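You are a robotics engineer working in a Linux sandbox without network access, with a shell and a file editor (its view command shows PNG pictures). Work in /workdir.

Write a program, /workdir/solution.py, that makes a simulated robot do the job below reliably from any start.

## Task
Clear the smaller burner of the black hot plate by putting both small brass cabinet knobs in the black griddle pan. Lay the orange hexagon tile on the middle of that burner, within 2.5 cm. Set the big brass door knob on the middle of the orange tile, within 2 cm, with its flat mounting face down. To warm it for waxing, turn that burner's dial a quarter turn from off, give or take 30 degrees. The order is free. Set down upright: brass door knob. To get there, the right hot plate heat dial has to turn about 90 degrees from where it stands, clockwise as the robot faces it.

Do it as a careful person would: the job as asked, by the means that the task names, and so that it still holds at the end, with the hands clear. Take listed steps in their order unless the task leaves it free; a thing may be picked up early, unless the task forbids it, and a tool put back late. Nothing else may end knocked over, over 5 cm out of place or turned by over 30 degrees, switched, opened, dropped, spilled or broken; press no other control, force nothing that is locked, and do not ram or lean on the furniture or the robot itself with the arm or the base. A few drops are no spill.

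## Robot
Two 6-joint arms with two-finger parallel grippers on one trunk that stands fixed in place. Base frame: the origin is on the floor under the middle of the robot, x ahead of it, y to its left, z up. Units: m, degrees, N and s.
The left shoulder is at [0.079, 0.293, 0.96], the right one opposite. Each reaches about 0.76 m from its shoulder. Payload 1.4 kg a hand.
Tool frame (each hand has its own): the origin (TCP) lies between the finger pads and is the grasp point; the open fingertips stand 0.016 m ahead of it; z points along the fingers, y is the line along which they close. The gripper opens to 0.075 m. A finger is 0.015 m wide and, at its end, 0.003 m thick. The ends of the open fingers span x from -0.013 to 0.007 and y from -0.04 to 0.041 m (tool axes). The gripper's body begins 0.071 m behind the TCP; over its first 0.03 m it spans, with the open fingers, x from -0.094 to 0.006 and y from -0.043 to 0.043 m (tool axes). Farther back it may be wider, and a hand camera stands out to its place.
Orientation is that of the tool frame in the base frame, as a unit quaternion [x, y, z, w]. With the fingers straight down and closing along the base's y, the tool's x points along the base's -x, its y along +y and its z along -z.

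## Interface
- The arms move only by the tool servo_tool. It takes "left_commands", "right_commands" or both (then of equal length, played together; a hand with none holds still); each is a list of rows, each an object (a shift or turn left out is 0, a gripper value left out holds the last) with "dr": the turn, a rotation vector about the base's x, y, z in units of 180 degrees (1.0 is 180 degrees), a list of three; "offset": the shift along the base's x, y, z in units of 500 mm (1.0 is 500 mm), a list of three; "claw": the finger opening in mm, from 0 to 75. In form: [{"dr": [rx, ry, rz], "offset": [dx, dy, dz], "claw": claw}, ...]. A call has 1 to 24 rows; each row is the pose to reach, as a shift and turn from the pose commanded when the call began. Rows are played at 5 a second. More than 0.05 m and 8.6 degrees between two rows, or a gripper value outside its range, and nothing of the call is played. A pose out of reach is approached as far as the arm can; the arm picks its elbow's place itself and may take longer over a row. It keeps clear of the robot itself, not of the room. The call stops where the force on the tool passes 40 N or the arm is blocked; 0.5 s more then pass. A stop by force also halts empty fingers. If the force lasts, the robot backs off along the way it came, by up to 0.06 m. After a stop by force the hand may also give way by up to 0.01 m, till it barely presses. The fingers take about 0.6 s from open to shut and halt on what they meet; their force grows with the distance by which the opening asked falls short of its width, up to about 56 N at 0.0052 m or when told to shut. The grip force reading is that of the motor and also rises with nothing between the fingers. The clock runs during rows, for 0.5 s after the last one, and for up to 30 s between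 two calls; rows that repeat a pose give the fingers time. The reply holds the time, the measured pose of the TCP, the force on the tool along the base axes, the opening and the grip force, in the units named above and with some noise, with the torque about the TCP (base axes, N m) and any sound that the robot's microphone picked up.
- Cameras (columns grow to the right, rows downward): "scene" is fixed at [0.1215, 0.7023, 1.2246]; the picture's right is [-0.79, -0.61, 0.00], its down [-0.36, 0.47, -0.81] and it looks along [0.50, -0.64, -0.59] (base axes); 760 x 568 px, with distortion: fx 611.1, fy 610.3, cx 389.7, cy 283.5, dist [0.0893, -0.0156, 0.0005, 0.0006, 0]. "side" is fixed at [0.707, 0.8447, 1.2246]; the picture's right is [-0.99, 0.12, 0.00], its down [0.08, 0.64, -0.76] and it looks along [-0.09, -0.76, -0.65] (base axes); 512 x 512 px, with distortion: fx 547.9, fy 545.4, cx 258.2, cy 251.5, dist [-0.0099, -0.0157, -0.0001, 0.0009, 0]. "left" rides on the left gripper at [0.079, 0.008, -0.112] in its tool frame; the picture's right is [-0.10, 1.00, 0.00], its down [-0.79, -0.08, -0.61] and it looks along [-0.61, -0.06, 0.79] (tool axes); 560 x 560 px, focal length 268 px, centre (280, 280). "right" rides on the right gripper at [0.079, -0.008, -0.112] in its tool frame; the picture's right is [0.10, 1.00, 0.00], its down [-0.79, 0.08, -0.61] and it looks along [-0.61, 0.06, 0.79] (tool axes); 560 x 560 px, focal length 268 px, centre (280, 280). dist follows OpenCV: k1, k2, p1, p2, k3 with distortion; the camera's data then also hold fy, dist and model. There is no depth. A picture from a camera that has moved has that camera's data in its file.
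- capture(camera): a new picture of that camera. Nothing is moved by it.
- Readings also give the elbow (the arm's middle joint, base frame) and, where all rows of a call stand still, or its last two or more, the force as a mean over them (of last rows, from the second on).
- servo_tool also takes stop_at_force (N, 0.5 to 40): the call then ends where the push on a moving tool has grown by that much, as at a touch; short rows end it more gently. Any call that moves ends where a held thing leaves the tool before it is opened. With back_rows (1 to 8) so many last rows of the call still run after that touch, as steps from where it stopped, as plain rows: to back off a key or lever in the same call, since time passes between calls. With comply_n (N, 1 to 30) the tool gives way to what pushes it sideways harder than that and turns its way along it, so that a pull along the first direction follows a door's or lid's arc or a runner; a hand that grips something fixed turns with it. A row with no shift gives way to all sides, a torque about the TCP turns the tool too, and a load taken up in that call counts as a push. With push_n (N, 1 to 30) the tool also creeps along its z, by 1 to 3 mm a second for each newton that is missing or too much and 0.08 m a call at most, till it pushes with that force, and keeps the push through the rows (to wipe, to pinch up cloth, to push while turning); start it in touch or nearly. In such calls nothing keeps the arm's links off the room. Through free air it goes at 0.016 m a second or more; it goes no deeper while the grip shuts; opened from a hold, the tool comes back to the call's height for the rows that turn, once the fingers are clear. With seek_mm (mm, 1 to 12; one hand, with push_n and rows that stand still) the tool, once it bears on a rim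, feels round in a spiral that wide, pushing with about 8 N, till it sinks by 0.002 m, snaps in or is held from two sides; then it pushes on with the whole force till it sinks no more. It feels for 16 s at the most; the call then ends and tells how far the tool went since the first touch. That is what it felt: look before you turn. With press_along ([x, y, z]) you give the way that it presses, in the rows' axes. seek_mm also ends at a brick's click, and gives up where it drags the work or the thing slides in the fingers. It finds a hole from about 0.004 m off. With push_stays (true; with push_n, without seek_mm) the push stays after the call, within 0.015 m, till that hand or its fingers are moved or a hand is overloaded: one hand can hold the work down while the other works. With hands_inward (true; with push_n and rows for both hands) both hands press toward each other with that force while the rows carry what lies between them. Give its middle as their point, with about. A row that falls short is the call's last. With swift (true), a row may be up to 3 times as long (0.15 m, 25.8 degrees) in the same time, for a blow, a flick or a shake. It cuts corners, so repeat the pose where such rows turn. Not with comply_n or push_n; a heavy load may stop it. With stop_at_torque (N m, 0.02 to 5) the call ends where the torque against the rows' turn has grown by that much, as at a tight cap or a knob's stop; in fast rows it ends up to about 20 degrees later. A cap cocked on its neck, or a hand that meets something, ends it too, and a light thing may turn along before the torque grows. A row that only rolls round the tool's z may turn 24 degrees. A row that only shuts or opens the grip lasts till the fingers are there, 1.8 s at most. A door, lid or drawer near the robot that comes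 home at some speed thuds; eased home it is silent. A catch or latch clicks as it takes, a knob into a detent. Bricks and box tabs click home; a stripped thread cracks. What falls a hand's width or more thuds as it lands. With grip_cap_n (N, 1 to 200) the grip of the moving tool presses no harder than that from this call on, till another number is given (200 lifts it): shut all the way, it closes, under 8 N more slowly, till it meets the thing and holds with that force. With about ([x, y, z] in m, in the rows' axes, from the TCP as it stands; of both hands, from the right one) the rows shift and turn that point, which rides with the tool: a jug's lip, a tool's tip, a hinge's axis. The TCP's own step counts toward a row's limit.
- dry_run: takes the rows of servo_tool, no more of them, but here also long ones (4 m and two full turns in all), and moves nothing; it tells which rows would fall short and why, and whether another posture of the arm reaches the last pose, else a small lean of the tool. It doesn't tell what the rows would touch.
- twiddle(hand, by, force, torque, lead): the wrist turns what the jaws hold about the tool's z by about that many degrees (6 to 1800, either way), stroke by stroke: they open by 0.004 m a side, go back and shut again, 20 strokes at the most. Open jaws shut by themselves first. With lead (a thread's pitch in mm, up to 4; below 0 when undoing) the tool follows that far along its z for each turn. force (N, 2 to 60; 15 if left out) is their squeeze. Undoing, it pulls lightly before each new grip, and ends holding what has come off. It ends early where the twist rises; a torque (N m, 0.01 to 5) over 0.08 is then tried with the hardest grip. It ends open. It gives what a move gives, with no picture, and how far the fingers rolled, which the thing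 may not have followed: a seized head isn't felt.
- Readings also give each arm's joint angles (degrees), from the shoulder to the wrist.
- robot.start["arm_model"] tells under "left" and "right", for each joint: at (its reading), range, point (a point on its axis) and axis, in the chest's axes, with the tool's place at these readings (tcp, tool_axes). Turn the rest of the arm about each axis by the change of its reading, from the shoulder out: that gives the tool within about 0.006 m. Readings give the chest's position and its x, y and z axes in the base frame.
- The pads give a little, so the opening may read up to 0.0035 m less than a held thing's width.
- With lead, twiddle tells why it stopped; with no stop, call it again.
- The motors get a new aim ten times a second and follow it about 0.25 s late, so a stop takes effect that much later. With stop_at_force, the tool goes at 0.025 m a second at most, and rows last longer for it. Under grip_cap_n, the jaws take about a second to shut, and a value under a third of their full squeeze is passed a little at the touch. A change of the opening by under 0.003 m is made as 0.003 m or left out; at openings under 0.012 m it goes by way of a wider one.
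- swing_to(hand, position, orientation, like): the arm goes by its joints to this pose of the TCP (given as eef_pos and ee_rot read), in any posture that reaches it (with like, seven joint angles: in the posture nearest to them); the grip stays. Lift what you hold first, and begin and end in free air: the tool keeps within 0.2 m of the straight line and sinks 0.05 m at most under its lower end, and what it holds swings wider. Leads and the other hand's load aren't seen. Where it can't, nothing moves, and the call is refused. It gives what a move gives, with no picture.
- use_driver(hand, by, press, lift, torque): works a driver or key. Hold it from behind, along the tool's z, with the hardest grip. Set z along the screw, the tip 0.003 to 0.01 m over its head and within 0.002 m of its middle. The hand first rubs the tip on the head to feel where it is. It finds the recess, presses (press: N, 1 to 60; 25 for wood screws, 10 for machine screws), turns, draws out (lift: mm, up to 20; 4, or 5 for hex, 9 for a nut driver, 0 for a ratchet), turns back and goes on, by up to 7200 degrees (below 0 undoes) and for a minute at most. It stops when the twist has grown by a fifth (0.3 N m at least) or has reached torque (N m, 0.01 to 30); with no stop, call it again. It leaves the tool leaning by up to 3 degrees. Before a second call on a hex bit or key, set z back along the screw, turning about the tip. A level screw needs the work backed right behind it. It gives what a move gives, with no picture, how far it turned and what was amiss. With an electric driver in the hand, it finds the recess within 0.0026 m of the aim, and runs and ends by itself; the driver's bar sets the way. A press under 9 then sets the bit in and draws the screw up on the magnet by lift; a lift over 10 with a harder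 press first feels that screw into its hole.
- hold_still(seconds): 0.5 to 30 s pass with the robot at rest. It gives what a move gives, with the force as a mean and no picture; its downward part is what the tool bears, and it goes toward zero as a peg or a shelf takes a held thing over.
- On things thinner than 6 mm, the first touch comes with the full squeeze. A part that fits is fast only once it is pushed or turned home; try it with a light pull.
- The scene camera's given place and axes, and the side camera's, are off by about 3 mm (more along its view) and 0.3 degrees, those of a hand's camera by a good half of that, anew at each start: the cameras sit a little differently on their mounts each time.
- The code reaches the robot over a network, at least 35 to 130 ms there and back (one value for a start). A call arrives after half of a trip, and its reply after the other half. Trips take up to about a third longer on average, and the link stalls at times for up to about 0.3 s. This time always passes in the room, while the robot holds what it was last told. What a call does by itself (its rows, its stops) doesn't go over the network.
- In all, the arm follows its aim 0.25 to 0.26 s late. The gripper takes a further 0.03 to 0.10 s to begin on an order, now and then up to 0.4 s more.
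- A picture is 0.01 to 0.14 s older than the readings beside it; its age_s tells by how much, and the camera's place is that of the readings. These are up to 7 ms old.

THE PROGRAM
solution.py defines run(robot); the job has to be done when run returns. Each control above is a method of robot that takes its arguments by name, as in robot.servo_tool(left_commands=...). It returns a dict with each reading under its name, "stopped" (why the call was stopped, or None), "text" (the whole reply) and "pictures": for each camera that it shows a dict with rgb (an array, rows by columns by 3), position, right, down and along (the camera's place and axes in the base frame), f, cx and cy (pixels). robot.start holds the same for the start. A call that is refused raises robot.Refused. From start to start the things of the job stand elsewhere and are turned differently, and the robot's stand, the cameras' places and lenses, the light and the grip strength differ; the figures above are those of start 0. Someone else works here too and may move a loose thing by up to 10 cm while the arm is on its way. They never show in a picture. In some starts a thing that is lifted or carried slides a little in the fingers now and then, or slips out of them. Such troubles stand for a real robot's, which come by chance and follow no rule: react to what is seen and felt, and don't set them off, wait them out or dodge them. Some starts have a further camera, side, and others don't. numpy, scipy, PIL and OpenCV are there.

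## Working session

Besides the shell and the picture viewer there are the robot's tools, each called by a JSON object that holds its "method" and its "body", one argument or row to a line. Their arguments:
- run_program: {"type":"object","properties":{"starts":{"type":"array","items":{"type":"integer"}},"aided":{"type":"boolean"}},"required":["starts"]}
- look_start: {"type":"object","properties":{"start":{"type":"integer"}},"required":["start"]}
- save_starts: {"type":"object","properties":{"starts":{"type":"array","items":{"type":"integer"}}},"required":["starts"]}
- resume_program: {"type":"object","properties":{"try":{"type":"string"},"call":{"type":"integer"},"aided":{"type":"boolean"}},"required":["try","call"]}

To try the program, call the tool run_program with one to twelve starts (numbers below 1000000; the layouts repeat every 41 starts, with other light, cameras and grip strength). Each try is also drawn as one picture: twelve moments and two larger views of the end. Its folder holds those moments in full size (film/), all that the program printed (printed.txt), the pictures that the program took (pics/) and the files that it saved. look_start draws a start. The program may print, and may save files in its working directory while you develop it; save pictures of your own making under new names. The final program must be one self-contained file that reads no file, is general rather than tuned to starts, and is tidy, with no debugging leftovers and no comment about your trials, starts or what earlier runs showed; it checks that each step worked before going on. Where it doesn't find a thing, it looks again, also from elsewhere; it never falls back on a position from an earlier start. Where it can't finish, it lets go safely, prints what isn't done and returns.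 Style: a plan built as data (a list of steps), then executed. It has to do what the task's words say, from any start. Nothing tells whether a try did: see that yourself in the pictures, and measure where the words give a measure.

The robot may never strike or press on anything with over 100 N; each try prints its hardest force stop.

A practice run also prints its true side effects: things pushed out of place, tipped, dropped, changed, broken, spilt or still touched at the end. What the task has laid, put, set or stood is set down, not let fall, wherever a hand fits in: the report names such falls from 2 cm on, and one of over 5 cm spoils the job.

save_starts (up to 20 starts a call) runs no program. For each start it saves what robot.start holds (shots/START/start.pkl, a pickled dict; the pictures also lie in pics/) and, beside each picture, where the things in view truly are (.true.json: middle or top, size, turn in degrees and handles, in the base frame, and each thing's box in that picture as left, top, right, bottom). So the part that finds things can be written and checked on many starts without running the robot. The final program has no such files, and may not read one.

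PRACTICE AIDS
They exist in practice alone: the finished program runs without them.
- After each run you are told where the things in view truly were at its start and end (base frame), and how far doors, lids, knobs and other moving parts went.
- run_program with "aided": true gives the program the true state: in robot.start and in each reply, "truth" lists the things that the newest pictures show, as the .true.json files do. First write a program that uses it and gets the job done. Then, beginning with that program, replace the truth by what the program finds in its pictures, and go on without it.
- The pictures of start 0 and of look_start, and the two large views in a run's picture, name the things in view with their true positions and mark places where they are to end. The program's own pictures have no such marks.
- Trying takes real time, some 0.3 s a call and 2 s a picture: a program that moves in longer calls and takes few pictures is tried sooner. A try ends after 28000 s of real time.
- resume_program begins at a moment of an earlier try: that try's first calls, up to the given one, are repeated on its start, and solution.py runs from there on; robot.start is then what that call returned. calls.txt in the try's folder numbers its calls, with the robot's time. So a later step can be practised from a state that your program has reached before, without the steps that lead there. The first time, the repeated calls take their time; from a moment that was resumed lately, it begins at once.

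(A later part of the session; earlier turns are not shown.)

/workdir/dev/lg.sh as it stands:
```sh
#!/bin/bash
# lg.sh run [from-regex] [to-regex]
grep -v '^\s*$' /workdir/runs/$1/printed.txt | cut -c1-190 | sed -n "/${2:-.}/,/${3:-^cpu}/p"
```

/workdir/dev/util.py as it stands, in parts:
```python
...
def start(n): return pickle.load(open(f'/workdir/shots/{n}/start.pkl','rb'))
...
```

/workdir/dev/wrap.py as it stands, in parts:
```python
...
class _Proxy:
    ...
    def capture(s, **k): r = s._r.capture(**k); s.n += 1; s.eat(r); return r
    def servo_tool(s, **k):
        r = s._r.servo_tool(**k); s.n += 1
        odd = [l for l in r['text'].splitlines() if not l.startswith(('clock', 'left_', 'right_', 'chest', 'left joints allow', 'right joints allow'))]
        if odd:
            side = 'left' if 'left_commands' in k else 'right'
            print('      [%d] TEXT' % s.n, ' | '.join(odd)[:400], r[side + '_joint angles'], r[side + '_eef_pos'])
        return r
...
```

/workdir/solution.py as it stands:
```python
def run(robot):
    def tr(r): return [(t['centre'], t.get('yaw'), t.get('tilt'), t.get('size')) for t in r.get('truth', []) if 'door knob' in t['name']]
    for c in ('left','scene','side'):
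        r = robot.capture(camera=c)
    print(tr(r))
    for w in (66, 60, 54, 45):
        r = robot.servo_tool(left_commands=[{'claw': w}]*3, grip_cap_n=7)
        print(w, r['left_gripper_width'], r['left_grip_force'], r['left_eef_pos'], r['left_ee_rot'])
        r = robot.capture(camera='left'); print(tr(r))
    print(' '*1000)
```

```bash
cd /workdir/dev; ./lg.sh 026_start20 | head -150
```

```text
      [0] TRUE cabinet knob [0.64, 0.08, 0.527] 180.0 0
      [0] TRUE cabinet knob [0.7, 0.1, 0.527] 180.0 0
      [0] TRUE griddle pan [0.736, 0.267, 0.537] -30.0 0
      [0] TRUE hexagon floor tile [0.55, -0.17, 0.493] 180.0 0
      [0] TRUE brass door knob [0.687, -0.189, 0.472] -136.0 0
      [0] TRUE finish nail box [0.55, -0.17, 0.465] 180.0 0
      [0] TRUE hot plate [0.685, 0.19, 0.477] -90.0 0
   [0] survey True [686.4  62.4 438.6] -0.1 pan [-19.9 240. ] corner [-239.7 -414.2] [-1.1  0.5  0.2 -1.8 -2.5  2.6] [ 0.6  0.9 -0.8  2.8  1.7  1. ]
   [1] travel left c0.1 h10 p90 i12 err [-0.7  0.7  0.8]
   [2] travel right c0.0 h24 p70 i312 err [-0.4 -1.5 -0.2]
   [4] travel right c0.1 h-10 p90 i12 err [1.3 0.8 1.2]
   [5] travel left c0.0 h-16 p70 i312 err [-2.   0.  -3.5]
   [6] survey True [686.3  64.  439.4] -0.1 pan [-20.1 240.2] corner [-239.4 -414.4] [-0.9  0.4  0.  -1.4 -2.5  2.8] [-0.2  1.1 -0.8  2.6  1.2  0.1]
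   [6] observe ['left', 'right', 'scene', 'side'] tile e[-0.5  0.2  0.5] door e[0.5 0.5 0. ] firs e[ 0.8 -0.   0.5] seco e[0.5 0.2 0.5]
   [9] observe ['left', 'scene', 'side'] tile e[-0.5 -0.4  0.5] door e[ 0.4 -0.6  0. ] firs e[ 0.8 -0.1  0.5] seco e[0.4 0.1 0.5]
Next: one cabinet knob in the pan
   [10] travel left c0.1 h-21 p44 i0 err [-1.7 -0.8 -0.9]
   [11] aim second cabinet knob e[0.4 0.  0.7] shift [-0.5  1.1 -1.3] off [-0.9  0.3 -0.1 -1.  -2.8  3.1]
   [13] aim second cabinet knob e[0.4 0.  0.8] shift [-0.8  0.2 -2.4] off [-1.   0.3 -0.  -1.1 -2.7  3.1]
   [14] settle [0.5 0.2 0.4] sag [-0.   0.2 -0.6  0.3 -0.2 -0.2]
   [15] grip (0, 6) 0.031 err [-0.8 -2.2 -0.8] F [-6.6, 3.6, 6.8]
   [16] grip (0, 18) 0.0274 err [-0.4 -1.7 -0.7] F [-1.7, 0.4, 1.9]
   [17] took second cabinet knob [-0.1  0.   8.5] w 0.0274 err [-3.3 -0.2 -3.6]
   [18] travel left c0.0 h-3 p44 i0 err [1.  1.1 2. ]
      [19] TRUE cabinet knob [0.67, 0.267, 0.562] -161.0 1
   [19] update 0.29 False [-1.   0.3 -0.  -1.2 -2.6  3.1]
   [19] held [-0.1  0.   8.5] -> [0.4 0.  8. ] turn [ 0. -0.  0.] before e[ 1.7  3.8 -2. ] after e[ 1.   3.9 -2. ] w 0.0274
   [20] settle [-1.  -0.8 -0.1] sag [-0.1  0.2 -0.7  0.4 -0.3 -0.2]
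   [22] grip (0.05,) 0.0503 err [0.5 0.6 0.3] F [-3.6, 0.2, 2.9]
      [25] TRUE cabinet knob [0.67, 0.268, 0.532] -160.0 0
   [27] observe ['left', 'scene', 'side'] tile e[-0.4 -1.5  0.9] door e[-0.4  0.8  0. ] firs e[0.4 0.8 0.5] seco e[ 0.   1.2 -0. ]
Next: both cabinet knobs in the pan
   [28] travel left c10.4 h-17 p32 i0 err [ 0.2 -2.6  1.6]
   [29] aim first cabinet knob e[0.5 0.8 0.6] shift [-0.4  0.1 -0.9] off [-0.9  0.3 -0.1 -1.1 -2.7  3.2]
   [31] aim first cabinet knob e[0.5 0.8 0.6] shift [-0.5 -0.9 -1. ] off [-1.   0.3  0.  -1.2 -2.7  3.3]
   [34] settle [ 0.3 -0.6  0. ] sag [ 0.1  0.5 -1.4  0.8 -0.3 -0.2]
   [35] grip (0, 6) 0.0 err [-2.4  0.7 -4.6] F [-3.2, 1.5, 4.1]
   [36] grip (0, 18) 0.0 err [-2.4  0.7 -4.6] F [-3.9, 0.6, 3.9]
Trouble: the fingers did not get hold of the first cabinet knob
   [39] travel left c0.0 h-15 p70 i312 err [-0.4  1.2 -0.7]
   [40] update 0.67 True [-1.2  0.5 -0.  -1.2 -2.7  2.8]
   [42] observe ['left', 'scene', 'side'] tile e[-0.4 -0.5  1. ] door e[ 0.1 -0.2  0. ] firs e[0.4 0.3 0.5] seco e[ 0.5  0.6 -0. ]
Next: both cabinet knobs in the pan
   [43] travel left c16.1 h-18 p28 i0 err [ 1.5 -0.8  1. ]
   [44] aim first cabinet knob e[0.4 0.1 0.6] shift [-0.1  1.  -1. ] off [-1.   0.3 -0.2 -1.2 -2.9  3.2]
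   [46] update 0.30 False [-1.1  0.3  0.  -1.4 -2.9  3.3]
   [46] aim first cabinet knob e[0.4 0.1 0.6] shift [-0.3 -0.5 -1.5] off [-1.1  0.3  0.  -1.4 -2.9  3.3]
   [47] settle [ 1.   0.5 -0.9] sag [ 0.   0.3 -1.   0.8 -0.3 -0.1]
   [48] grip (0, 6) 0.0246 err [-2.7 -0.2 -3.9] F [0.4, 0.4, -1.0]
   [49] grip (0, 18) 0.0 err [-3.6  0.5 -5.6] F [-7.2, 2.5, 7.0]
Trouble: the fingers did not get hold of the first cabinet knob
   [52] travel left c0.0 h-15 p70 i312 err [0.8 0.9 0.6]
      [53] TRUE cabinet knob [0.707, 0.096, 0.527] -168.0 0
   [53] update 0.66 True [-1.2  0.4  0.  -1.2 -2.7  2.9]
   [55] observe ['left', 'scene', 'side'] tile e[-0.8 -0.2  1.2] door e[ 0.2 -0.4  0. ] firs e[0.9 0.1 0.5] seco e[ 0.5  0.4 -0. ]
Next: both cabinet knobs in the pan
Trouble: no arm can carry it there
   [56] grip (0.075,) 0.075 err [0.8 1.  0.8] F [4.2, -1.5, -2.4]
   [57] travel left c0.0 h-15 p70 i312 err [-0.7  0.4 -0.3]
   [58] update 0.66 True [-1.2  0.5 -0.1 -1.1 -2.6  2.8]
   [60] observe ['left', 'scene', 'side'] tile e[-0.8 -0.2  1.2] door e[-0.4 -0.4  0. ] firs e[0.9 0.1 0.5] seco e[ 0.5  0.4 -0. ]
Next: both cabinet knobs in the pan
Trouble: no arm can carry it there
   [61] grip (0.075,) 0.075 err [-0.6  0.8  0.2] F [4.2, -1.6, -3.6]
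   [62] travel left c0.0 h-15 p70 i312 err [-1.6  0.8 -0.7]
   [63] update 0.66 True [-1.2  0.5 -0.1 -1.2 -2.6  2.8]
   [65] observe ['left', 'scene', 'side'] tile e[-0.8 -0.7  1.2] door e[0.1 0.1 0. ] firs e[0.9 0.1 0.5] seco e[ 0.5  0.4 -0. ]
Next: both cabinet knobs in the pan
Trouble: no arm can carry it there
   [66] grip (0.075,) 0.075 err [-1.   1.2  0.2] F [2.4, -0.5, -3.1]
   [67] travel left c0.0 h-15 p70 i312 err [-1.3  1.3 -0.3]
   [68] update 0.67 True [-1.2  0.5 -0.1 -1.2 -2.6  2.8]
   [70] observe ['left', 'scene', 'side'] tile e[-0.8 -0.7  1.2] door e[ 0.1 -0.4  0. ] firs e[0.4 0.6 0.5] seco e[ 0.5  0.4 -0. ]
Next: both cabinet knobs in the pan
Trouble: no arm can carry it there
   [71] grip (0.075,) 0.075 err [-0.8  1.1  0.2] F [0.1, -0.2, -0.6]
   [72] travel left c0.0 h-15 p70 i312 err [-0.2  0.9  0.9]
   [73] update 0.67 True [-1.1  0.5 -0.1 -1.2 -2.6  2.8]
   [75] observe ['left', 'scene', 'side'] tile e[-0.3 -0.7  1.2] door e[ 0.1 -0.4  0. ] firs e[0.9 0.1 0.5] seco e[ 0.5  0.5 -0. ]
   [76] travel left c0.1 h10 p90 i12 err [1.4 1.8 1.4]
   [78] observe ['scene', 'side'] tile e[-0.3 -1.2  1.2] door e[-0.4 -0.4  0. ] firs e[ 0.4 -0.4  0.5] seco e[ 0.5  0.5 -0. ]
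Not done: both cabinet knobs in the pan; the tile drawn over an edge; the tile on the burner; the tile on the burner's middle; the door knob upright on the tile's middle; the dial a quarter 
cpu 72
```

```bash
cd /workdir/dev; cat ../solution.py; cat ../runs/027_start1/printed.txt; OMP_NUM_THREADS=1 python t11.py "range(41)"
```

```text
< truncated: earlier output is in /tmp/bash_jobs.1000/7a3d3d158ff7/stdout >
                                  
0 [0.64  0.015] L c0.0 h-27 p52>c0.0|L c0.7 h-23 p36>c0.4|push 70 w-180 R c1.6 h0 p75|scoop R c0.3 h-22 p18 lay R c0.1 h36 p31 s0|R c0.6 h20 p32>c0.6|dial L c2.3 h-27 p25 90 25s
1 [0.513 0.251] L c0.0 h-10 p60>c0.0|L c0.0 h-2 p56>c0.0|push 0 w90 R c7.4 h30 p40|scoop L c0.7 h-38 p27 lay L c0.2 h9 p31 s0|L c10.9 h-19 p44>c9.1|dial L c2.7 h11 p27 90 24s
2 [ 0.59  -0.035] L c0.0 h-34 p56>c0.0|L c0.1 h-29 p44>c0.1|push 70 w-180 R c1.8 h0 p75|scoop R c0.5 h-30 p21 lay R c0.1 h27 p31 s0|R c0.0 h1 p56>c0.0|dial R c1.8 h-21 p32 90 28s
3 [0.64  0.115] L c0.0 h-18 p56>c0.0|L c0.1 h-14 p48>c0.1|push 70 w-180 R c2.3 h0 p70|scoop L c0.9 h-30 p27 lay L c0.1 h-18 p31 s0|R c0.0 h13 p56>c0.0|L c0.0 h-36 p52>c0.0|dial L c1.4 h-21 p32 90 29s
4 [ 0.59  -0.035] L c0.0 h-34 p56>c0.0|L c0.1 h-29 p44>c0.1|push 70 w-180 R c1.8 h0 p75|scoop R c0.5 h-30 p21 lay R c0.1 h27 p31 s0|R c0.0 h10 p56>c0.0|dial R c1.8 h-21 p32 90 29s
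5 [0.64  0.015] L c0.0 h-27 p52>c0.0|L c0.7 h-23 p36>c0.4|push 70 w-180 R c1.6 h0 p75|scoop R c0.3 h-22 p18 lay R c0.1 h36 p31 s0|R c0.7 h43 p32>c0.6|dial L c2.3 h-27 p25 90 24s
6 [ 0.64  -0.085] L c1.1 h-35 p32>c0.6|R c1.3 h23 p32>c2.0|push 70 w-180 R c1.8 h0 p75|scoop R c0.5 h30 p21 lay R c0.1 h20 p31 s0|R c0.1 h2 p48>c0.1|dial R c0.7 h-18 p25 90 23s
7 [0.64  0.015] L c0.0 h-27 p52>c0.0|L c0.7 h-23 p36>c0.4|push 70 w-180 R c1.6 h0 p75|scoop R c0.3 h-22 p18 lay R c0.1 h36 p31 s0|R c0.6 h23 p32>c0.6|dial L c2.3 h-27 p25 90 24s
8 [ 0.59  -0.135] R c0.0 h21 p56>c0.0|R c0.0 h20 p52>c0.0|push 70 w-180 R c1.6 h0 p75|scoop R c0.4 h22 p21 lay R c0.1 h17 p31 s0|R c0.0 h-7 p56>c0.0|dial R c1.9 h-28 p20 90 30s
9 [0.54  0.115] L c0.0 h-22 p56>c0.0|L c0.0 h-17 p56>c0.0|push 45 w89 R c3.5 h-90 p80|scoop L c0.2 h-83 p21 lay L c0.1 h-21 p31 s0|R c0.1 h16 p44>c0.1|dial L c5.3 h-6 p40 45|dial L c1.3 h-6 p40 45 36s
10 [0.59  0.015] L c0.0 h-29 p56>c0.0|L c0.0 h-25 p52>c0.0|push 70 w-180 R c1.6 h0 p75|scoop R c0.3 h-22 p18 lay R c0.1 h31 p31 s0|R c0.0 h2 p52>c0.1|dial L c4.7 h-12 p30 45|dial L c0.7 h-12 p30 45 30s
11 [0.64  0.015] L c0.0 h-27 p52>c0.0|L c0.7 h-23 p36>c0.4|push 70 w-180 R c1.6 h0 p75|scoop R c0.3 h-22 p18 lay R c0.1 h36 p31 s0|R c0.6 h19 p32>c0.6|dial L c2.3 h-27 p25 90 23s
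12 [0.59  0.165] L c0.0 h-14 p56>c0.0|L c0.0 h-10 p56>c0.0|push 70 w-180 R c2.4 h0 p75|scoop L c1.1 h-30 p27 lay L c0.1 h-14 p31 s0|R c0.0 h25 p56>c0.0|L c0.0 h-34 p56>c0.0|dial L c2.0 h-16 p44 90 34s
13 [0.59  0.065] L c0.0 h-25 p56>c0.0|L c0.0 h-20 p56>c0.0|push 70 w-180 R c1.7 h0 p75|scoop R c0.4 h-15 p24 lay R c0.1 h35 p31 s0|R c0.2 h10 p40>c0.2|dial L c2.8 h-39 p35 90 33s
14 [0.59  0.065] L c0.0 h-25 p56>c0.0|L c0.0 h-20 p56>c0.0|push 70 w-180 R c1.7 h0 p75|scoop R c0.4 h-15 p24 lay R c0.1 h35 p31 s0|R c0.2 h7 p40>c0.2|dial L c2.8 h-39 p35 90 34s
15 [0.59  0.015] L c0.0 h-29 p56>c0.0|L c0.0 h-25 p52>c0.0|push 70 w-180 R c1.6 h0 p75|scoop R c0.3 h-22 p18 lay R c0.1 h31 p31 s0|R c0.0 h9 p52>c0.1|dial L c4.7 h-12 p30 45|dial L c0.7 h-12 p30 45 31s
16 [ 0.59  -0.035] L c0.0 h-34 p56>c0.0|L c0.1 h-29 p44>c0.1|push 70 w-180 R c1.8 h0 p75|scoop R c0.5 h-30 p21 lay R c0.1 h27 p31 s0|R c0.0 h2 p56>c0.0|dial R c1.8 h-21 p32 90 31s
17 [0.64  0.015] L c0.0 h-27 p52>c0.0|L c0.7 h-23 p36>c0.4|push 70 w-180 R c1.6 h0 p75|scoop R c0.3 h-22 p18 lay R c0.1 h36 p31 s0|R c0.6 h19 p32>c0.6|dial L c2.3 h-27 p25 90 25s
18 [ 0.64  -0.035] L c0.1 h-31 p44>c0.1|L c10.0 h-27 p32>c3.0|push 70 w-180 R c1.7 h0 p75|scoop R c0.5 h-30 p18 lay R c0.1 h25 p31 s0|R c0.2 h17 p44>c0.2|dial R c1.0 h-15 p28 90 24s
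19 [0.64  0.015] L c0.0 h-27 p52>c0.0|L c0.7 h-23 p36>c0.4|push 70 w-180 R c1.6 h0 p75|scoop R c0.3 h-22 p18 lay R c0.1 h36 p31 s0|R c0.7 h-19 p32>c0.6|dial L c2.3 h-27 p25 90 24s
20 [0.69  0.065] L c0.1 h-21 p44>c0.1|L c13.5 h-17 p32>c12.5|push 70 w-180 R c11.6 h0 p60|scoop R c9.5 h-7 p21 lay R c9.4 h45 p34 s50|push 0 w30 L c0.3 h-50 p35|push 0 w30 L c0.5 h-50 p40|R c10.3 h10 p36>c9.4|L c1.0 h-37 p24>c1.8|dial L c4.3 h-8 p24 45|dial L c0.3 h-8 p24 45 18s
Still running in the background as job /tmp/bash_jobs.1000/7a3d3d158ff7 (pid 6186).
```

```bash
sleep 420; cd /workdir/dev; tail -n 20 /tmp/bash_jobs.1000/7a3d3d158ff7/stdout | cut -c1-260; cat ../solution.py | head -30; cat zz.py
```

```text
18 [ 0.64  -0.035] L c0.1 h-31 p44>c0.1|L c10.0 h-27 p32>c3.0|push 70 w-180 R c1.7 h0 p75|scoop R c0.5 h-30 p18 lay R c0.1 h25 p31 s0|R c0.2 h17 p44>c0.2|dial R c1.0 h-15 p28 90 24s
19 [0.64  0.015] L c0.0 h-27 p52>c0.0|L c0.7 h-23 p36>c0.4|push 70 w-180 R c1.6 h0 p75|scoop R c0.3 h-22 p18 lay R c0.1 h36 p31 s0|R c0.7 h-19 p32>c0.6|dial L c2.3 h-27 p25 90 24s
20 [0.69  0.065] L c0.1 h-21 p44>c0.1|L c13.5 h-17 p32>c12.5|push 70 w-180 R c11.6 h0 p60|scoop R c9.5 h-7 p21 lay R c9.4 h45 p34 s50|push 0 w30 L c0.3 h-50 p35|push 0 w30 L c0.5 h-50 p40|R c10.3 h10 p36>c9.4|L c1.0 h-37 p24>c1.8|dial L c4.3 h-8 p24 45|dial L 
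21 [ 0.64  -0.035] L c0.1 h-31 p44>c0.1|L c10.0 h-27 p32>c3.0|push 70 w-180 R c1.7 h0 p75|scoop R c0.5 h-30 p18 lay R c0.1 h25 p31 s0|R c0.2 h18 p44>c0.2|dial R c1.0 h-15 p28 90 24s
22 [ 0.59  -0.035] L c0.0 h-34 p56>c0.0|L c0.1 h-29 p44>c0.1|push 70 w-180 R c1.8 h0 p75|scoop R c0.5 h-30 p21 lay R c0.1 h27 p31 s0|R c0.0 h-1 p56>c0.0|dial R c1.8 h-21 p32 90 32s
23 [ 0.64  -0.085] L c1.1 h-35 p32>c0.6|R c1.3 h23 p32>c2.0|push 70 w-180 R c1.8 h0 p75|scoop R c0.5 h30 p21 lay R c0.1 h20 p31 s0|R c0.1 h-3 p48>c0.1|dial R c0.7 h-18 p25 90 24s
24 [0.59  0.165] L c0.0 h-14 p56>c0.0|L c0.0 h-10 p56>c0.0|push 70 w-180 R c2.4 h0 p75|scoop L c1.1 h-30 p27 lay L c0.1 h-14 p31 s0|R c0.0 h22 p56>c0.0|L c0.0 h-34 p56>c0.0|dial L c2.0 h-16 p44 90 36s
25 [0.64  0.115] L c0.0 h-18 p56>c0.0|L c0.1 h-14 p48>c0.1|push 70 w-180 R c2.3 h0 p70|scoop L c0.9 h-30 p27 lay L c0.1 h-18 p31 s0|R c0.1 h15 p48>c0.1|L c0.0 h-36 p52>c0.0|dial L c1.4 h-21 p32 90 31s
26 [0.59  0.065] L c0.0 h-25 p56>c0.0|L c0.0 h-20 p56>c0.0|push 70 w-180 R c1.7 h0 p75|scoop R c0.4 h-15 p24 lay R c0.1 h35 p31 s0|R c0.2 h9 p40>c0.2|dial L c2.8 h-39 p35 90 32s
27 [0.64  0.015] L c0.0 h-27 p52>c0.0|L c0.7 h-23 p36>c0.4|push 70 w-180 R c1.6 h0 p75|scoop R c0.3 h-22 p18 lay R c0.1 h36 p31 s0|R c0.6 h24 p32>c0.6|dial L c2.3 h-27 p25 90 23s
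28 [ 0.463 -0.442] R c0.0 h-14 p56>c0.0|R c0.0 h-16 p52>c0.0|push 70 w180 R c2.5 h-45 p75|scoop R c1.2 h-90 p24 lay R c0.2 h-34 p34 s0|R c0.0 h-62 p56>c0.0|dial R c4.3 h-59 p17 45|dial R c0.3 h-59 p17 45 20s
29 [ 0.59  -0.035] L c0.0 h-34 p56>c0.0|L c0.1 h-29 p44>c0.1|push 70 w-180 R c1.8 h0 p75|scoop R c0.5 h-30 p21 lay R c0.1 h27 p31 s0|R c0.0 h7 p56>c0.0|dial R c1.8 h-21 p32 90 29s
30 [ 0.59  -0.035] L c0.0 h-34 p56>c0.0|L c0.1 h-29 p44>c0.1|push 70 w-180 R c1.8 h0 p75|scoop R c0.5 h-30 p21 lay R c0.1 h27 p31 s0|R c0.0 h7 p56>c0.0|dial R c1.8 h-21 p32 90 28s
31 [ 0.64  -0.085] L c1.1 h-35 p32>c0.6|R c1.3 h23 p32>c2.0|push 70 w-180 R c1.8 h0 p75|scoop R c0.5 h30 p21 lay R c0.1 h20 p31 s0|R c0.1 h-3 p48>c0.1|dial R c0.7 h-18 p25 90 22s
32 [0.64  0.015] L c0.0 h-27 p52>c0.0|L c0.7 h-23 p36>c0.4|push 70 w-180 R c1.6 h0 p75|scoop R c0.3 h-22 p18 lay R c0.1 h36 p31 s0|R c0.6 h21 p32>c0.6|dial L c2.3 h-27 p25 90 23s
33 [ 0.59  -0.035] L c0.0 h-34 p56>c0.0|L c0.1 h-29 p44>c0.1|push 70 w-180 R c1.8 h0 p75|scoop R c0.5 h-30 p21 lay R c0.1 h27 p31 s0|R c0.0 h0 p56>c0.0|dial R c1.8 h-21 p32 90 30s
34 [ 0.54  -0.085] L c0.0 h-41 p56>c0.0|L c0.0 h-36 p52>c0.0|push 70 w-180 R c1.9 h0 p75|scoop R c0.6 h30 p21 lay R c0.1 h24 p31 s0|R c0.0 h-6 p56>c0.0|dial R c5.3 h-21 p32 45|dial R c1.3 h-21 p32 45 33s
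35 [ 0.64  -0.035] L c0.1 h-31 p44>c0.1|L c10.0 h-27 p32>c3.0|push 70 w-180 R c1.7 h0 p75|scoop R c0.5 h-30 p18 lay R c0.1 h25 p31 s0|R c0.2 h-9 p44>c0.2|dial R c1.0 h-15 p28 90 23s
36 [ 0.534 -0.442] R c0.0 h-12 p52>c0.0|R c0.0 h-14 p52>c0.0|push 70 w180 R c2.0 h-45 p75|scoop R c0.7 h-82 p18 lay R c0.1 h-24 p31 s0|R c0.0 h-41 p56>c0.0|dial R c0.7 h-66 p18 90 20s
37 [ 0.59  -0.035] L c0.0 h-34 p56>c0.0|L c0.1 h-29 p44>c0.1|push 70 w-180 R c1.8 h0 p75|scoop R c0.5 h-30 p21 lay R c0.1 h27 p31 s0|R c0.0 h5 p56>c0.0|dial R c1.8 h-21 p32 90 29s
def run(robot):
    def tr(r): return [(t['centre'], t.get('yaw'), t.get('tilt'), t.get('size')) for t in r.get('truth', []) if 'door knob' in t['name']]
    for c in ('left','scene','side'):
        r = robot.capture(camera=c)
    print(tr(r))
    for w in (66, 60, 54, 45):
        r = robot.servo_tool(left_commands=[{'claw': w}]*3, grip_cap_n=7)
        print(w, r['left_gripper_width'], r['left_grip_force'], r['left_eef_pos'], r['left_ee_rot'])
        r = robot.capture(camera='left'); print(tr(r))
    print(' '*1000)
import cv2,glob,json,numpy as np,sys
fs=sorted(glob.glob('/workdir/runs/'+sys.argv[1]+'*/pics/*.png'))[-int(sys.argv[2]):]
P=np.array(eval(sys.argv[3])); o=[]
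for f in fs:
    j=json.load(open(f[:-3]+'json')); im=cv2.imread(f)
    p=P-j['position']; u=np.array([p@j['right'],p@j['down']])/(p@j['along'])*j['f']+[j['cx'],j['cy']]
    hand='left' in f or 'right' in f
    r=110 if hand else 55
    c=im[max(int(u[1]-r),0):int(u[1]+r),max(int(u[0]-r),0):int(u[0]+r)]
    c=cv2.resize(c,(500,500),interpolation=cv2.INTER_CUBIC)
    c=(255*(c/255.)**.6).astype(np.uint8)
    o.append(c[::-1,::-1] if hand else c)
cv2.imwrite('/workdir/dev/c1.png',np.vstack([np.hstack((o+[o[0]*0]*3)[i:i+3]) for i in range(0,len(o),3)])); print(fs)
```

```bash
cd /workdir; cat > solution.py <<'E'
def run(robot):
    def tr(r): return [(t['centre'], t.get('yaw'), t.get('tilt')) for t in r.get('truth', []) if 'cabinet knob' in t['name'] and t['centre'][1] < .2]
    for c in ('left','scene','side'):
        r = robot.capture(camera=c)
    print(tr(r), r['left_joint angles'], r['left_eef_pos'])
    for w in (36, 30, 24, 18):
        r = robot.servo_tool(left_commands=[{'claw': w}]*3, grip_cap_n=6)
        print(w, r['left_gripper_width'], r['left_grip_force'], r['left_eef_pos'], r['left_ee_rot'])
    for c in ('left','scene','side'):
        r = robot.capture(camera=c)
    print(tr(r))
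    print(' '*1000)
E
tail -n 3 /tmp/bash_jobs.1000/7a3d3d158ff7/stdout | cut -c1-260
```

```text
36 [ 0.534 -0.442] R c0.0 h-12 p52>c0.0|R c0.0 h-14 p52>c0.0|push 70 w180 R c2.0 h-45 p75|scoop R c0.7 h-82 p18 lay R c0.1 h-24 p31 s0|R c0.0 h-41 p56>c0.0|dial R c0.7 h-66 p18 90 20s
37 [ 0.59  -0.035] L c0.0 h-34 p56>c0.0|L c0.1 h-29 p44>c0.1|push 70 w-180 R c1.8 h0 p75|scoop R c0.5 h-30 p21 lay R c0.1 h27 p31 s0|R c0.0 h5 p56>c0.0|dial R c1.8 h-21 p32 90 29s
38 [0.59  0.065] L c0.0 h-25 p56>c0.0|L c0.0 h-20 p56>c0.0|push 70 w-180 R c1.7 h0 p75|scoop R c0.4 h-15 p24 lay R c0.1 h35 p31 s0|R c0.4 h-12 p40>c0.2|dial L c2.8 h-39 p35 90 33s
```

{"method": "resume_program", "body": {
  "try": "026_start20",
  "call": 34,
  "aided": true
}}

```text
start 20: the program crashed; ended at 90 s after 3 calls; force stops 0; side effects: none; picture: runs/028_start20/film.png
truly, at the start (base frame, m): cabinet knob middle [0.64, 0.08, 0.527], turned 180.0 degrees; griddle pan middle [0.736, 0.267, 0.537], turned -30.0 degrees; cabinet knob middle [0.7, 0.1, 0.527], turned 180.0 degrees; hexagon floor tile middle [0.55, -0.17, 0.493], turned 180.0 degrees; right plate top [0.69, 0.065, 0.515], turned -90.0 degrees; brass door knob middle [0.687, -0.189, 0.472], turned -136.0 degrees; right hot plate heat dial middle [0.549, 0.065, 0.479], turned to 210.0 degrees (shut 210.0, open 0.0); soda cup middle [0.58, -0.425, 0.815], turned 180.0 degrees; finish nail box middle [0.55, -0.17, 0.465], turned 180.0 degrees; left hot plate heat dial middle [0.549, 0.315, 0.479], turned to 210.0 degrees (shut 210.0, open 0.0); hot plate middle [0.685, 0.19, 0.477], turned -90.0 degrees; takeout box middle [0.75, -0.46, 0.77], turned -90.0 degrees
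truly, at the end (base frame, m): cabinet knob middle [0.67, 0.268, 0.532], turned -160.0 degrees; griddle pan middle [0.736, 0.267, 0.537], turned -30.0 degrees; cabinet knob middle [0.7, 0.1, 0.527], turned 180.0 degrees; hexagon floor tile middle [0.55, -0.17, 0.493], turned 180.0 degrees; right plate top [0.69, 0.065, 0.515], turned -90.0 degrees; brass door knob middle [0.687, -0.189, 0.472], turned -136.0 degrees; right hot plate heat dial middle [0.549, 0.065, 0.479], turned to 210.0 degrees (shut 210.0, open 0.0); hot plate middle [0.685, 0.19, 0.477], turned -90.0 degrees; left hot plate heat dial middle [0.549, 0.315, 0.479], turned to 210.0 degrees (shut 210.0, open 0.0); finish nail box middle [0.55, -0.17, 0.465], turned 180.0 degrees; soda cup middle [0.58, -0.425, 0.815], turned 180.0 degrees; hot plate cord middle [1.014, 0.089, 0.367]
truly, parts that move: right hot plate heat dial turns from 210 (shut) to 0 (open) degrees: 210 at the start, 210 to 210 on the way, 210 at the end; left hot plate heat dial turns from 210 (shut) to 0 (open) degrees: 210 at the start, 210 to 210 on the way, 210 at the end
Traceback (most recent call last):
  File "solution.py", line 5, in run
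    print(tr(r), r['left_joint angles'], r['left_eef_pos'])
                 ~^^^^^^^^^^^^^^^^^^^^^
KeyError: 'left_joint angles'
```

```bash
cd /workdir; sed -i "s/print(tr(r), r\['left_joint angles'\], r\['left_eef_pos'\])/print(tr(r), robot.start['left_joint angles'], robot.start['left_eef_pos'], robot.start['left_ee_rot'])/" solution.py; tail -n 2 /tmp/bash_jobs.1000/7a3d3d158ff7/stdout | cut -c1-260
```

```text
39 [0.59  0.165] L c0.0 h-14 p56>c0.0|L c0.0 h-10 p56>c0.0|push 70 w-180 R c2.4 h0 p75|scoop L c1.1 h-30 p27 lay L c0.1 h-14 p31 s0|R c0.0 h24 p56>c0.0|L c0.0 h-34 p56>c0.0|dial L c2.0 h-16 p44 90 36s
40 [ 0.59  -0.035] L c0.0 h-34 p56>c0.0|L c0.1 h-29 p44>c0.1|push 70 w-180 R c1.8 h0 p75|scoop R c0.5 h-30 p21 lay R c0.1 h27 p31 s0|R c0.0 h-2 p56>c0.0|dial R c1.8 h-21 p32 90 30s
```

{"method": "resume_program", "body": {
  "try": "026_start20",
  "call": 34,
  "aided": true
}}

```text
start 20: the program ran to its end; ended at 97 s after 10 calls; force stops 0; side effects: none; picture: runs/029_start20/film.png
truly, at the start (base frame, m): cabinet knob middle [0.64, 0.08, 0.527], turned 180.0 degrees; griddle pan middle [0.736, 0.267, 0.537], turned -30.0 degrees; cabinet knob middle [0.7, 0.1, 0.527], turned 180.0 degrees; hexagon floor tile middle [0.55, -0.17, 0.493], turned 180.0 degrees; right plate top [0.69, 0.065, 0.515], turned -90.0 degrees; brass door knob middle [0.687, -0.189, 0.472], turned -136.0 degrees; right hot plate heat dial middle [0.549, 0.065, 0.479], turned to 210.0 degrees (shut 210.0, open 0.0); soda cup middle [0.58, -0.425, 0.815], turned 180.0 degrees; finish nail box middle [0.55, -0.17, 0.465], turned 180.0 degrees; left hot plate heat dial middle [0.549, 0.315, 0.479], turned to 210.0 degrees (shut 210.0,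 open 0.0); hot plate middle [0.685, 0.19, 0.477], turned -90.0 degrees; takeout box middle [0.75, -0.46, 0.77], turned -90.0 degrees
truly, at the end (base frame, m): cabinet knob middle [0.67, 0.268, 0.532], turned -160.0 degrees; griddle pan middle [0.736, 0.267, 0.537], turned -30.0 degrees; cabinet knob middle [0.701, 0.099, 0.527], turned 179.0 degrees; hexagon floor tile middle [0.55, -0.17, 0.493], turned 180.0 degrees; right plate top [0.69, 0.065, 0.515], turned -90.0 degrees; brass door knob middle [0.687, -0.189, 0.472], turned -136.0 degrees; right hot plate heat dial middle [0.549, 0.065, 0.479], turned to 210.0 degrees (shut 210.0, open 0.0); hot plate middle [0.685, 0.19, 0.477], turned -90.0 degrees; left hot plate heat dial middle [0.549, 0.315, 0.479], turned to 210.0 degrees (shut 210.0, open 0.0); finish nail box middle [0.55, -0.17, 0.465], turned 180.0 degrees; soda cup middle [0.58, -0.425, 0.815], turned 180.0 degrees; hot plate cord middle [1.014, 0.089, 0.367]
truly, parts that move: right hot plate heat dial turns from 210 (shut) to 0 (open) degrees: 210 at the start, 210 to 210 on the way, 210 at the end; left hot plate heat dial turns from 210 (shut) to 0 (open) degrees: 210 at the start, 210 to 210 on the way, 210 at the end
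[([0.7, 0.1, 0.527], 180.0, 0)] [16.6, 114.2, 0.0, 26.0, -17.8, 87.5, 3.4] [0.6734, 0.107, 0.5364] [0.111, 0.869, -0.103, 0.471]
36 0.0359 0.1 [0.6719, 0.1068, 0.5334] [0.111, 0.871, -0.102, 0.467]
30 0.0289 0.1 [0.6702, 0.108, 0.5308] [0.111, 0.873, -0.101, 0.465]
24 0.0229 0.1 [0.6688, 0.1077, 0.5293] [0.11, 0.872, -0.101, 0.467]
18 0.019 0.0 [0.6711, 0.1077, 0.532] [0.11, 0.87, -0.102, 0.469]
[([0.701, 0.099, 0.527], 179.0, 0)]
```

```bash
cd /workdir/dev; python zz.py 029 6 "[0.7,0.1,0.53]"
```

```text
['/workdir/runs/029_start20/pics/047_left.png', '/workdir/runs/029_start20/pics/048_scene.png', '/workdir/runs/029_start20/pics/049_side.png', '/workdir/runs/029_start20/pics/055_left.png', '/workdir/runs/029_start20/pics/056_scene.png', '/workdir/runs/029_start20/pics/057_side.png']
```

View /workdir/dev/c1.png

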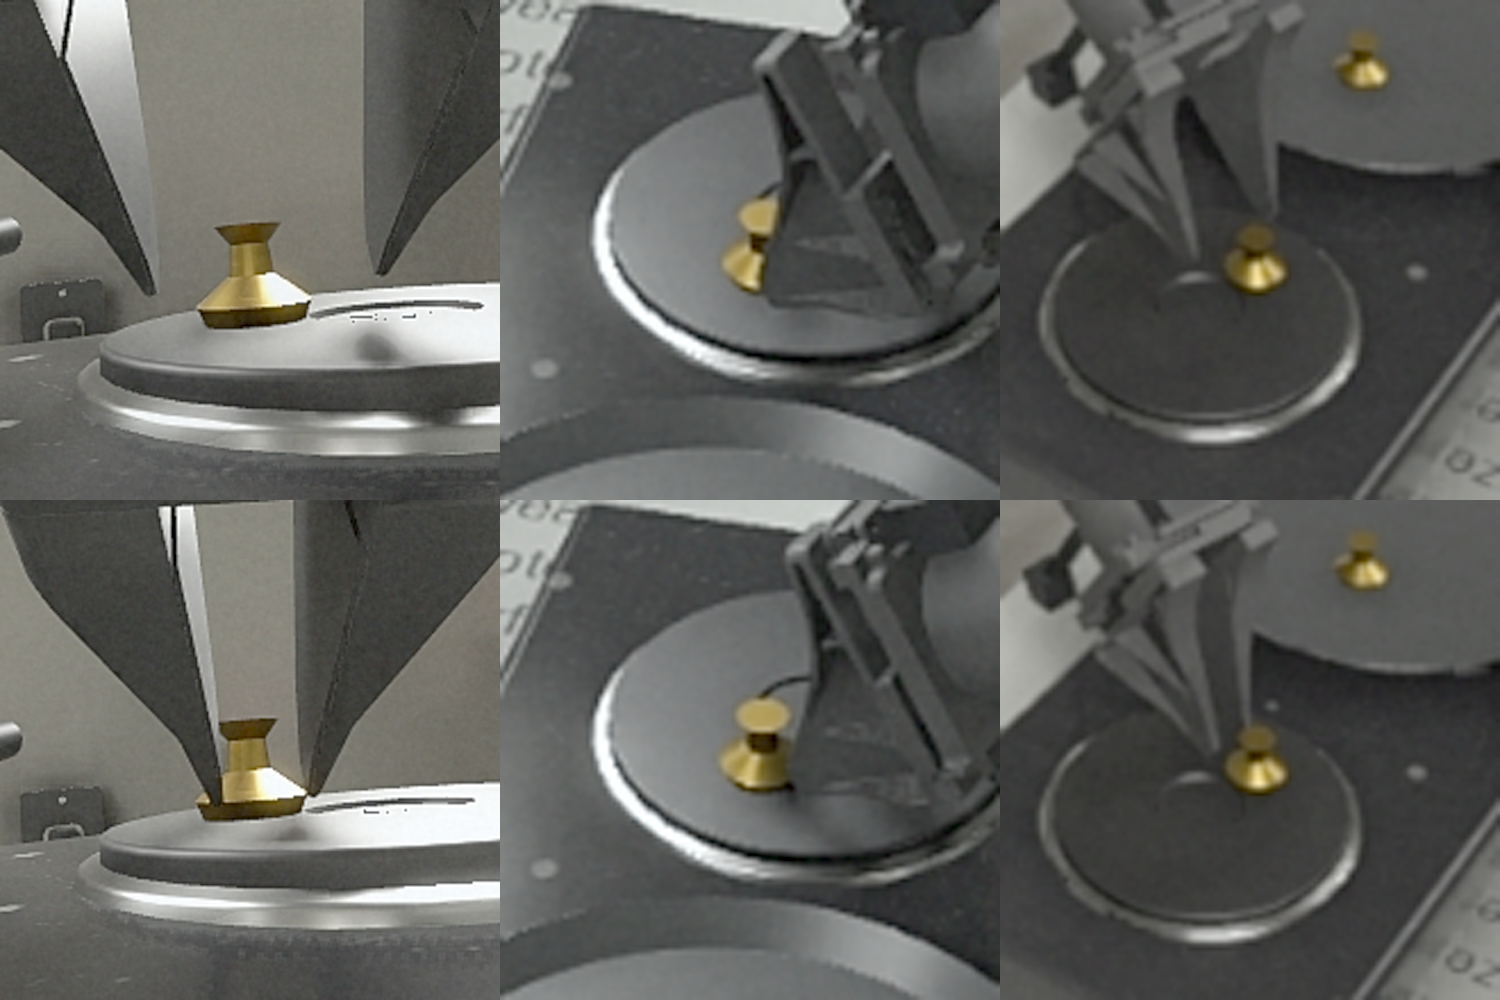

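```bash
cd /workdir; cat > solution.py <<'E'
def run(robot):
    print(robot.start['left_joint angles'], robot.start['left_eef_pos'], robot.start['text'][-300:])
    for i in range(9):
        r = robot.servo_tool(left_commands=[{}]*2)
        print(r['left_joint angles'], r['left_eef_pos'], [l for l in r['text'].splitlines() if not l.startswith(('clock', 'left_', 'right_', 'chest'))])
    print(' '*1000)
E
sed -n '28,36p' runs/026_start20/calls.txt | cut -c1-400
```

```text
28 80.5 s servo_tool
29 80.7 s capture
30 84.1 s servo_tool
31 84.3 s capture
32 87.6 s servo_tool
33 88.6 s servo_tool
34 89.7 s servo_tool
35 94.1 s servo_tool
36 95.6 s servo_tool
```

{"method": "resume_program", "body": {
  "try": "026_start20",
  "call": 34,
  "aided": true
}}

```text
start 20: the program ran to its end; ended at 99 s after 9 calls; force stops 0; side effects: none; picture: runs/030_start20/film.png
truly, at the start (base frame, m): cabinet knob middle [0.64, 0.08, 0.527], turned 180.0 degrees; griddle pan middle [0.736, 0.267, 0.537], turned -30.0 degrees; cabinet knob middle [0.7, 0.1, 0.527], turned 180.0 degrees; hexagon floor tile middle [0.55, -0.17, 0.493], turned 180.0 degrees; right plate top [0.69, 0.065, 0.515], turned -90.0 degrees; brass door knob middle [0.687, -0.189, 0.472], turned -136.0 degrees; right hot plate heat dial middle [0.549, 0.065, 0.479], turned to 210.0 degrees (shut 210.0, open 0.0); soda cup middle [0.58, -0.425, 0.815], turned 180.0 degrees; finish nail box middle [0.55, -0.17, 0.465], turned 180.0 degrees; left hot plate heat dial middle [0.549, 0.315, 0.479], turned to 210.0 degrees (shut 210.0, open 0.0); hot plate middle [0.685, 0.19, 0.477], turned -90.0 degrees; takeout box middle [0.75, -0.46, 0.77], turned -90.0 degrees
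truly, at the end (base frame, m): cabinet knob middle [0.67, 0.268, 0.532], turned -160.0 degrees; griddle pan middle [0.736, 0.267, 0.537], turned -30.0 degrees; cabinet knob middle [0.7, 0.1, 0.527], turned 180.0 degrees; hexagon floor tile middle [0.55, -0.17, 0.493], turned 180.0 degrees; right plate top [0.69, 0.065, 0.515], turned -90.0 degrees; brass door knob middle [0.687, -0.189, 0.472], turned -136.0 degrees; right hot plate heat dial middle [0.549, 0.065, 0.479], turned to 210.0 degrees (shut 210.0, open 0.0); hot plate middle [0.685, 0.19, 0.477], turned -90.0 degrees; left hot plate heat dial middle [0.549, 0.315, 0.479], turned to 210.0 degrees (shut 210.0, open 0.0); finish nail box middle [0.55, -0.17, 0.465], turned 180.0 degrees; soda cup middle [0.58, -0.425, 0.815], turned 180.0 degrees; hot plate cord middle [1.014, 0.089, 0.367]
truly, parts that move: right hot plate heat dial turns from 210 (shut) to 0 (open) degrees: 210 at the start, 210 to 210 on the way, 210 at the end; left hot plate heat dial turns from 210 (shut) to 0 (open) degrees: 210 at the start, 210 to 210 on the way, 210 at the end
.075
right_grip_force: 0.0
right_joint angles: [-10.4, -9.3, 0.0, 122.9, 63.0, 88.2, -1.0]
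right_elbow: [0.038, -0.2962, 1.221]
left joints allow a turn about the tool's z of: [80.0, -50.0]
chest position: [0.0001, 0.0002, 0.96]
chest axes: [[1.0, 0.0, 0.0], [0.0, 1.0, 0.0], [0.0, 0.0, 1.0]]
[16.6, 114.2, 0.0, 26.0, -17.8, 87.5, 3.4] [0.6735, 0.1066, 0.5367] ["left joints allow a turn about the tool's z of: [80.0, -50.0]"]
[16.6, 114.2, 0.0, 26.0, -17.8, 87.5, 3.4] [0.6735, 0.1066, 0.5367] ["left joints allow a turn about the tool's z of: [80.0, -50.0]"]
[16.6, 114.2, 0.0, 26.0, -17.8, 87.5, 3.4] [0.6735, 0.1066, 0.5367] ["left joints allow a turn about the tool's z of: [80.0, -50.0]"]
[16.6, 114.2, 0.0, 26.0, -17.8, 87.5, 3.4] [0.6735, 0.1066, 0.5367] ["left joints allow a turn about the tool's z of: [80.0, -50.0]"]
[16.6, 114.2, 0.0, 26.0, -17.8, 87.5, 3.4] [0.6735, 0.1066, 0.5367] ["left joints allow a turn about the tool's z of: [80.0, -50.0]"]
[16.6, 114.2, 0.0, 25.9, -17.8, 87.5, 3.4] [0.6736, 0.1066, 0.5367] ["left joints allow a turn about the tool's z of: [80.0, -50.0]"]
[16.6, 114.2, 0.0, 25.9, -17.8, 87.5, 3.4] [0.6736, 0.1066, 0.5367] ["left joints allow a turn about the tool's z of: [80.0, -50.0]"]
[16.6, 114.2, 0.0, 25.9, -17.8, 87.5, 3.4] [0.6736, 0.1066, 0.5367] ["left joints allow a turn about the tool's z of: [80.0, -50.0]"]
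[16.6, 114.2, 0.0, 25.9, -17.8, 87.5, 3.4] [0.6736, 0.1066, 0.5367] ["left joints allow a turn about the tool's z of: [80.0, -50.0]"]
```

```bash
cd /workdir; cat > solution.py <<'E'
def run(robot):
    print(robot.start['left_joint angles'], robot.start['left_eef_pos'])
    for w, k in [(60, {}), (50, {}), (40, {}), (50, {}), (60, dict(grip_cap_n=6)), (50, dict(grip_cap_n=6)), (40, dict(grip_cap_n=6)), (None, {}), (None, {}), (50, {}), (36, {}), (30, {}), (None, {}), (None, {}), (24, {})]:
        r = robot.servo_tool(left_commands=[{'claw': w} if w else {}]*3, **k)
        print(w, k, r['clock'], r['left_gripper_width'], r['left_joint angles'], r['left_eef_pos'], r['left_contact_force'], [l for l in r['text'].splitlines() if not l.startswith(('clock', 'left_', 'right_', 'chest', 'left joints'))])
    print(' '*1000)
E
```

```text
(no output)
```

{"method": "resume_program", "body": {
  "try": "026_start20",
  "call": 34
}}

```text
start 20: the program ran to its end; ended at 111 s after 15 calls; force stops 0; side effects: none; picture: runs/031_start20/film.png
truly, at the start (base frame, m): cabinet knob middle [0.64, 0.08, 0.527], turned 180.0 degrees; griddle pan middle [0.736, 0.267, 0.537], turned -30.0 degrees; cabinet knob middle [0.7, 0.1, 0.527], turned 180.0 degrees; hexagon floor tile middle [0.55, -0.17, 0.493], turned 180.0 degrees; right plate top [0.69, 0.065, 0.515], turned -90.0 degrees; brass door knob middle [0.687, -0.189, 0.472], turned -136.0 degrees; right hot plate heat dial middle [0.549, 0.065, 0.479], turned to 210.0 degrees (shut 210.0, open 0.0); soda cup middle [0.58, -0.425, 0.815], turned 180.0 degrees; finish nail box middle [0.55, -0.17, 0.465], turned 180.0 degrees; left hot plate heat dial middle [0.549, 0.315, 0.479],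 turned to 210.0 degrees (shut 210.0, open 0.0); hot plate middle [0.685, 0.19, 0.477], turned -90.0 degrees; takeout box middle [0.75, -0.46, 0.77], turned -90.0 degrees
truly, at the end (base frame, m): cabinet knob middle [0.67, 0.268, 0.532], turned -160.0 degrees; griddle pan middle [0.736, 0.267, 0.537], turned -30.0 degrees; cabinet knob middle [0.7, 0.1, 0.527], turned 180.0 degrees; hexagon floor tile middle [0.55, -0.17, 0.493], turned 180.0 degrees; right plate top [0.69, 0.065, 0.515], turned -90.0 degrees; brass door knob middle [0.687, -0.189, 0.472], turned -136.0 degrees; right hot plate heat dial middle [0.549, 0.065, 0.479], turned to 210.0 degrees (shut 210.0, open 0.0); hot plate middle [0.685, 0.19, 0.477], turned -90.0 degrees; left hot plate heat dial middle [0.549, 0.315, 0.479], turned to 210.0 degrees (shut 210.0, open 0.0); finish nail box middle [0.55, -0.17, 0.465], turned 180.0 degrees; soda cup middle [0.58, -0.425, 0.815], turned 180.0 degrees; hot plate cord middle [1.014, 0.089, 0.367]
truly, parts that move: right hot plate heat dial turns from 210 (shut) to 0 (open) degrees: 210 at the start, 210 to 210 on the way, 210 at the end; left hot plate heat dial turns from 210 (shut) to 0 (open) degrees: 210 at the start, 210 to 210 on the way, 210 at the end
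8, 87.5, 3.5] [0.6734, 0.1066, 0.5364] [-2.7, 1.0, 3.2] []
40 {} 94.0 0.0403 [16.6, 114.5, 0.0, 25.5, -17.7, 87.5, 3.4] [0.6737, 0.1071, 0.5362] [-4.6, 1.3, 4.5] []
50 {} 95.2 0.0503 [16.6, 114.5, 0.0, 25.6, -17.8, 87.5, 3.5] [0.6735, 0.1066, 0.5363] [-1.9, 1.2, 3.5] []
60 {'grip_cap_n': 6} 96.7 0.0602 [16.6, 114.5, 0.0, 25.9, -18.0, 87.5, 3.4] [0.6724, 0.1072, 0.5349] [-3.6, 1.1, 4.3] []
50 {'grip_cap_n': 6} 98.3 0.0514 [16.6, 114.5, 0.0, 25.9, -17.9, 87.5, 3.5] [0.672, 0.107, 0.5345] [-3.2, 1.3, 3.1] []
40 {'grip_cap_n': 6} 99.9 0.0394 [16.6, 114.5, 0.0, 26.0, -17.9, 87.5, 3.5] [0.6711, 0.1075, 0.5328] [3.2, -0.1, -1.5] []
None {} 101.2 0.0394 [16.6, 114.5, 0.0, 26.0, -17.9, 87.5, 3.5] [0.6711, 0.1075, 0.5327] [2.4, -1.7, -1.3] []
None {} 102.5 0.0394 [16.6, 114.6, 0.0, 25.7, -17.7, 87.5, 3.5] [0.6712, 0.1074, 0.5328] [-7.7, 1.7, 6.8] []
50 {} 103.9 0.0503 [16.6, 114.8, 0.0, 24.7, -17.0, 87.5, 3.5] [0.6734, 0.1067, 0.5357] [-4.9, 1.8, 5.0] []
36 {} 106.0 0.0373 [16.6, 114.9, 0.0, 24.7, -17.1, 87.5, 3.5] [0.6734, 0.1072, 0.5352] [1.8, -0.4, -0.1] []
30 {} 107.5 0.0286 [16.6, 115.1, 0.0, 24.5, -17.2, 87.6, 3.6] [0.6725, 0.1069, 0.5339] [1.9, 0.1, 0.5] []
None {} 108.7 0.0286 [16.6, 115.1, 0.0, 24.6, -17.2, 87.6, 3.6] [0.6724, 0.1069, 0.5338] [1.4, -0.1, -0.7] []
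None {} 109.9 0.0286 [16.6, 115.1, 0.0, 24.6, -17.2, 87.6, 3.6] [0.6724, 0.1069, 0.5337] [1.4, -0.6, -1.5] []
24 {} 111.4 0.0226 [16.6, 115.1, 0.0, 25.8, -17.9, 87.6, 3.7] [0.6683, 0.1079, 0.5282] [0.0, 0.9, 0.5] []
```

```bash
cd /workdir; grep -v '^\s*$' runs/031*/printed.txt
```

```text
[16.6, 114.2, 0.0, 26.0, -17.8, 87.5, 3.4] [0.6734, 0.107, 0.5364]
60 {} 91.1 0.0602 [16.6, 114.3, 0.0, 25.8, -17.8, 87.5, 3.4] [0.6737, 0.1069, 0.5366] [-2.2, 0.1, 3.1] []
50 {} 92.6 0.0503 [16.6, 114.3, 0.0, 25.8, -17.8, 87.5, 3.5] [0.6734, 0.1066, 0.5364] [-2.7, 1.0, 3.2] []
40 {} 94.0 0.0403 [16.6, 114.5, 0.0, 25.5, -17.7, 87.5, 3.4] [0.6737, 0.1071, 0.5362] [-4.6, 1.3, 4.5] []
50 {} 95.2 0.0503 [16.6, 114.5, 0.0, 25.6, -17.8, 87.5, 3.5] [0.6735, 0.1066, 0.5363] [-1.9, 1.2, 3.5] []
60 {'grip_cap_n': 6} 96.7 0.0602 [16.6, 114.5, 0.0, 25.9, -18.0, 87.5, 3.4] [0.6724, 0.1072, 0.5349] [-3.6, 1.1, 4.3] []
50 {'grip_cap_n': 6} 98.3 0.0514 [16.6, 114.5, 0.0, 25.9, -17.9, 87.5, 3.5] [0.672, 0.107, 0.5345] [-3.2, 1.3, 3.1] []
40 {'grip_cap_n': 6} 99.9 0.0394 [16.6, 114.5, 0.0, 26.0, -17.9, 87.5, 3.5] [0.6711, 0.1075, 0.5328] [3.2, -0.1, -1.5] []
None {} 101.2 0.0394 [16.6, 114.5, 0.0, 26.0, -17.9, 87.5, 3.5] [0.6711, 0.1075, 0.5327] [2.4, -1.7, -1.3] []
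None {} 102.5 0.0394 [16.6, 114.6, 0.0, 25.7, -17.7, 87.5, 3.5] [0.6712, 0.1074, 0.5328] [-7.7, 1.7, 6.8] []
50 {} 103.9 0.0503 [16.6, 114.8, 0.0, 24.7, -17.0, 87.5, 3.5] [0.6734, 0.1067, 0.5357] [-4.9, 1.8, 5.0] []
36 {} 106.0 0.0373 [16.6, 114.9, 0.0, 24.7, -17.1, 87.5, 3.5] [0.6734, 0.1072, 0.5352] [1.8, -0.4, -0.1] []
30 {} 107.5 0.0286 [16.6, 115.1, 0.0, 24.5, -17.2, 87.6, 3.6] [0.6725, 0.1069, 0.5339] [1.9, 0.1, 0.5] []
None {} 108.7 0.0286 [16.6, 115.1, 0.0, 24.6, -17.2, 87.6, 3.6] [0.6724, 0.1069, 0.5338] [1.4, -0.1, -0.7] []
None {} 109.9 0.0286 [16.6, 115.1, 0.0, 24.6, -17.2, 87.6, 3.6] [0.6724, 0.1069, 0.5337] [1.4, -0.6, -1.5] []
24 {} 111.4 0.0226 [16.6, 115.1, 0.0, 25.8, -17.9, 87.6, 3.7] [0.6683, 0.1079, 0.5282] [0.0, 0.9, 0.5] []
```

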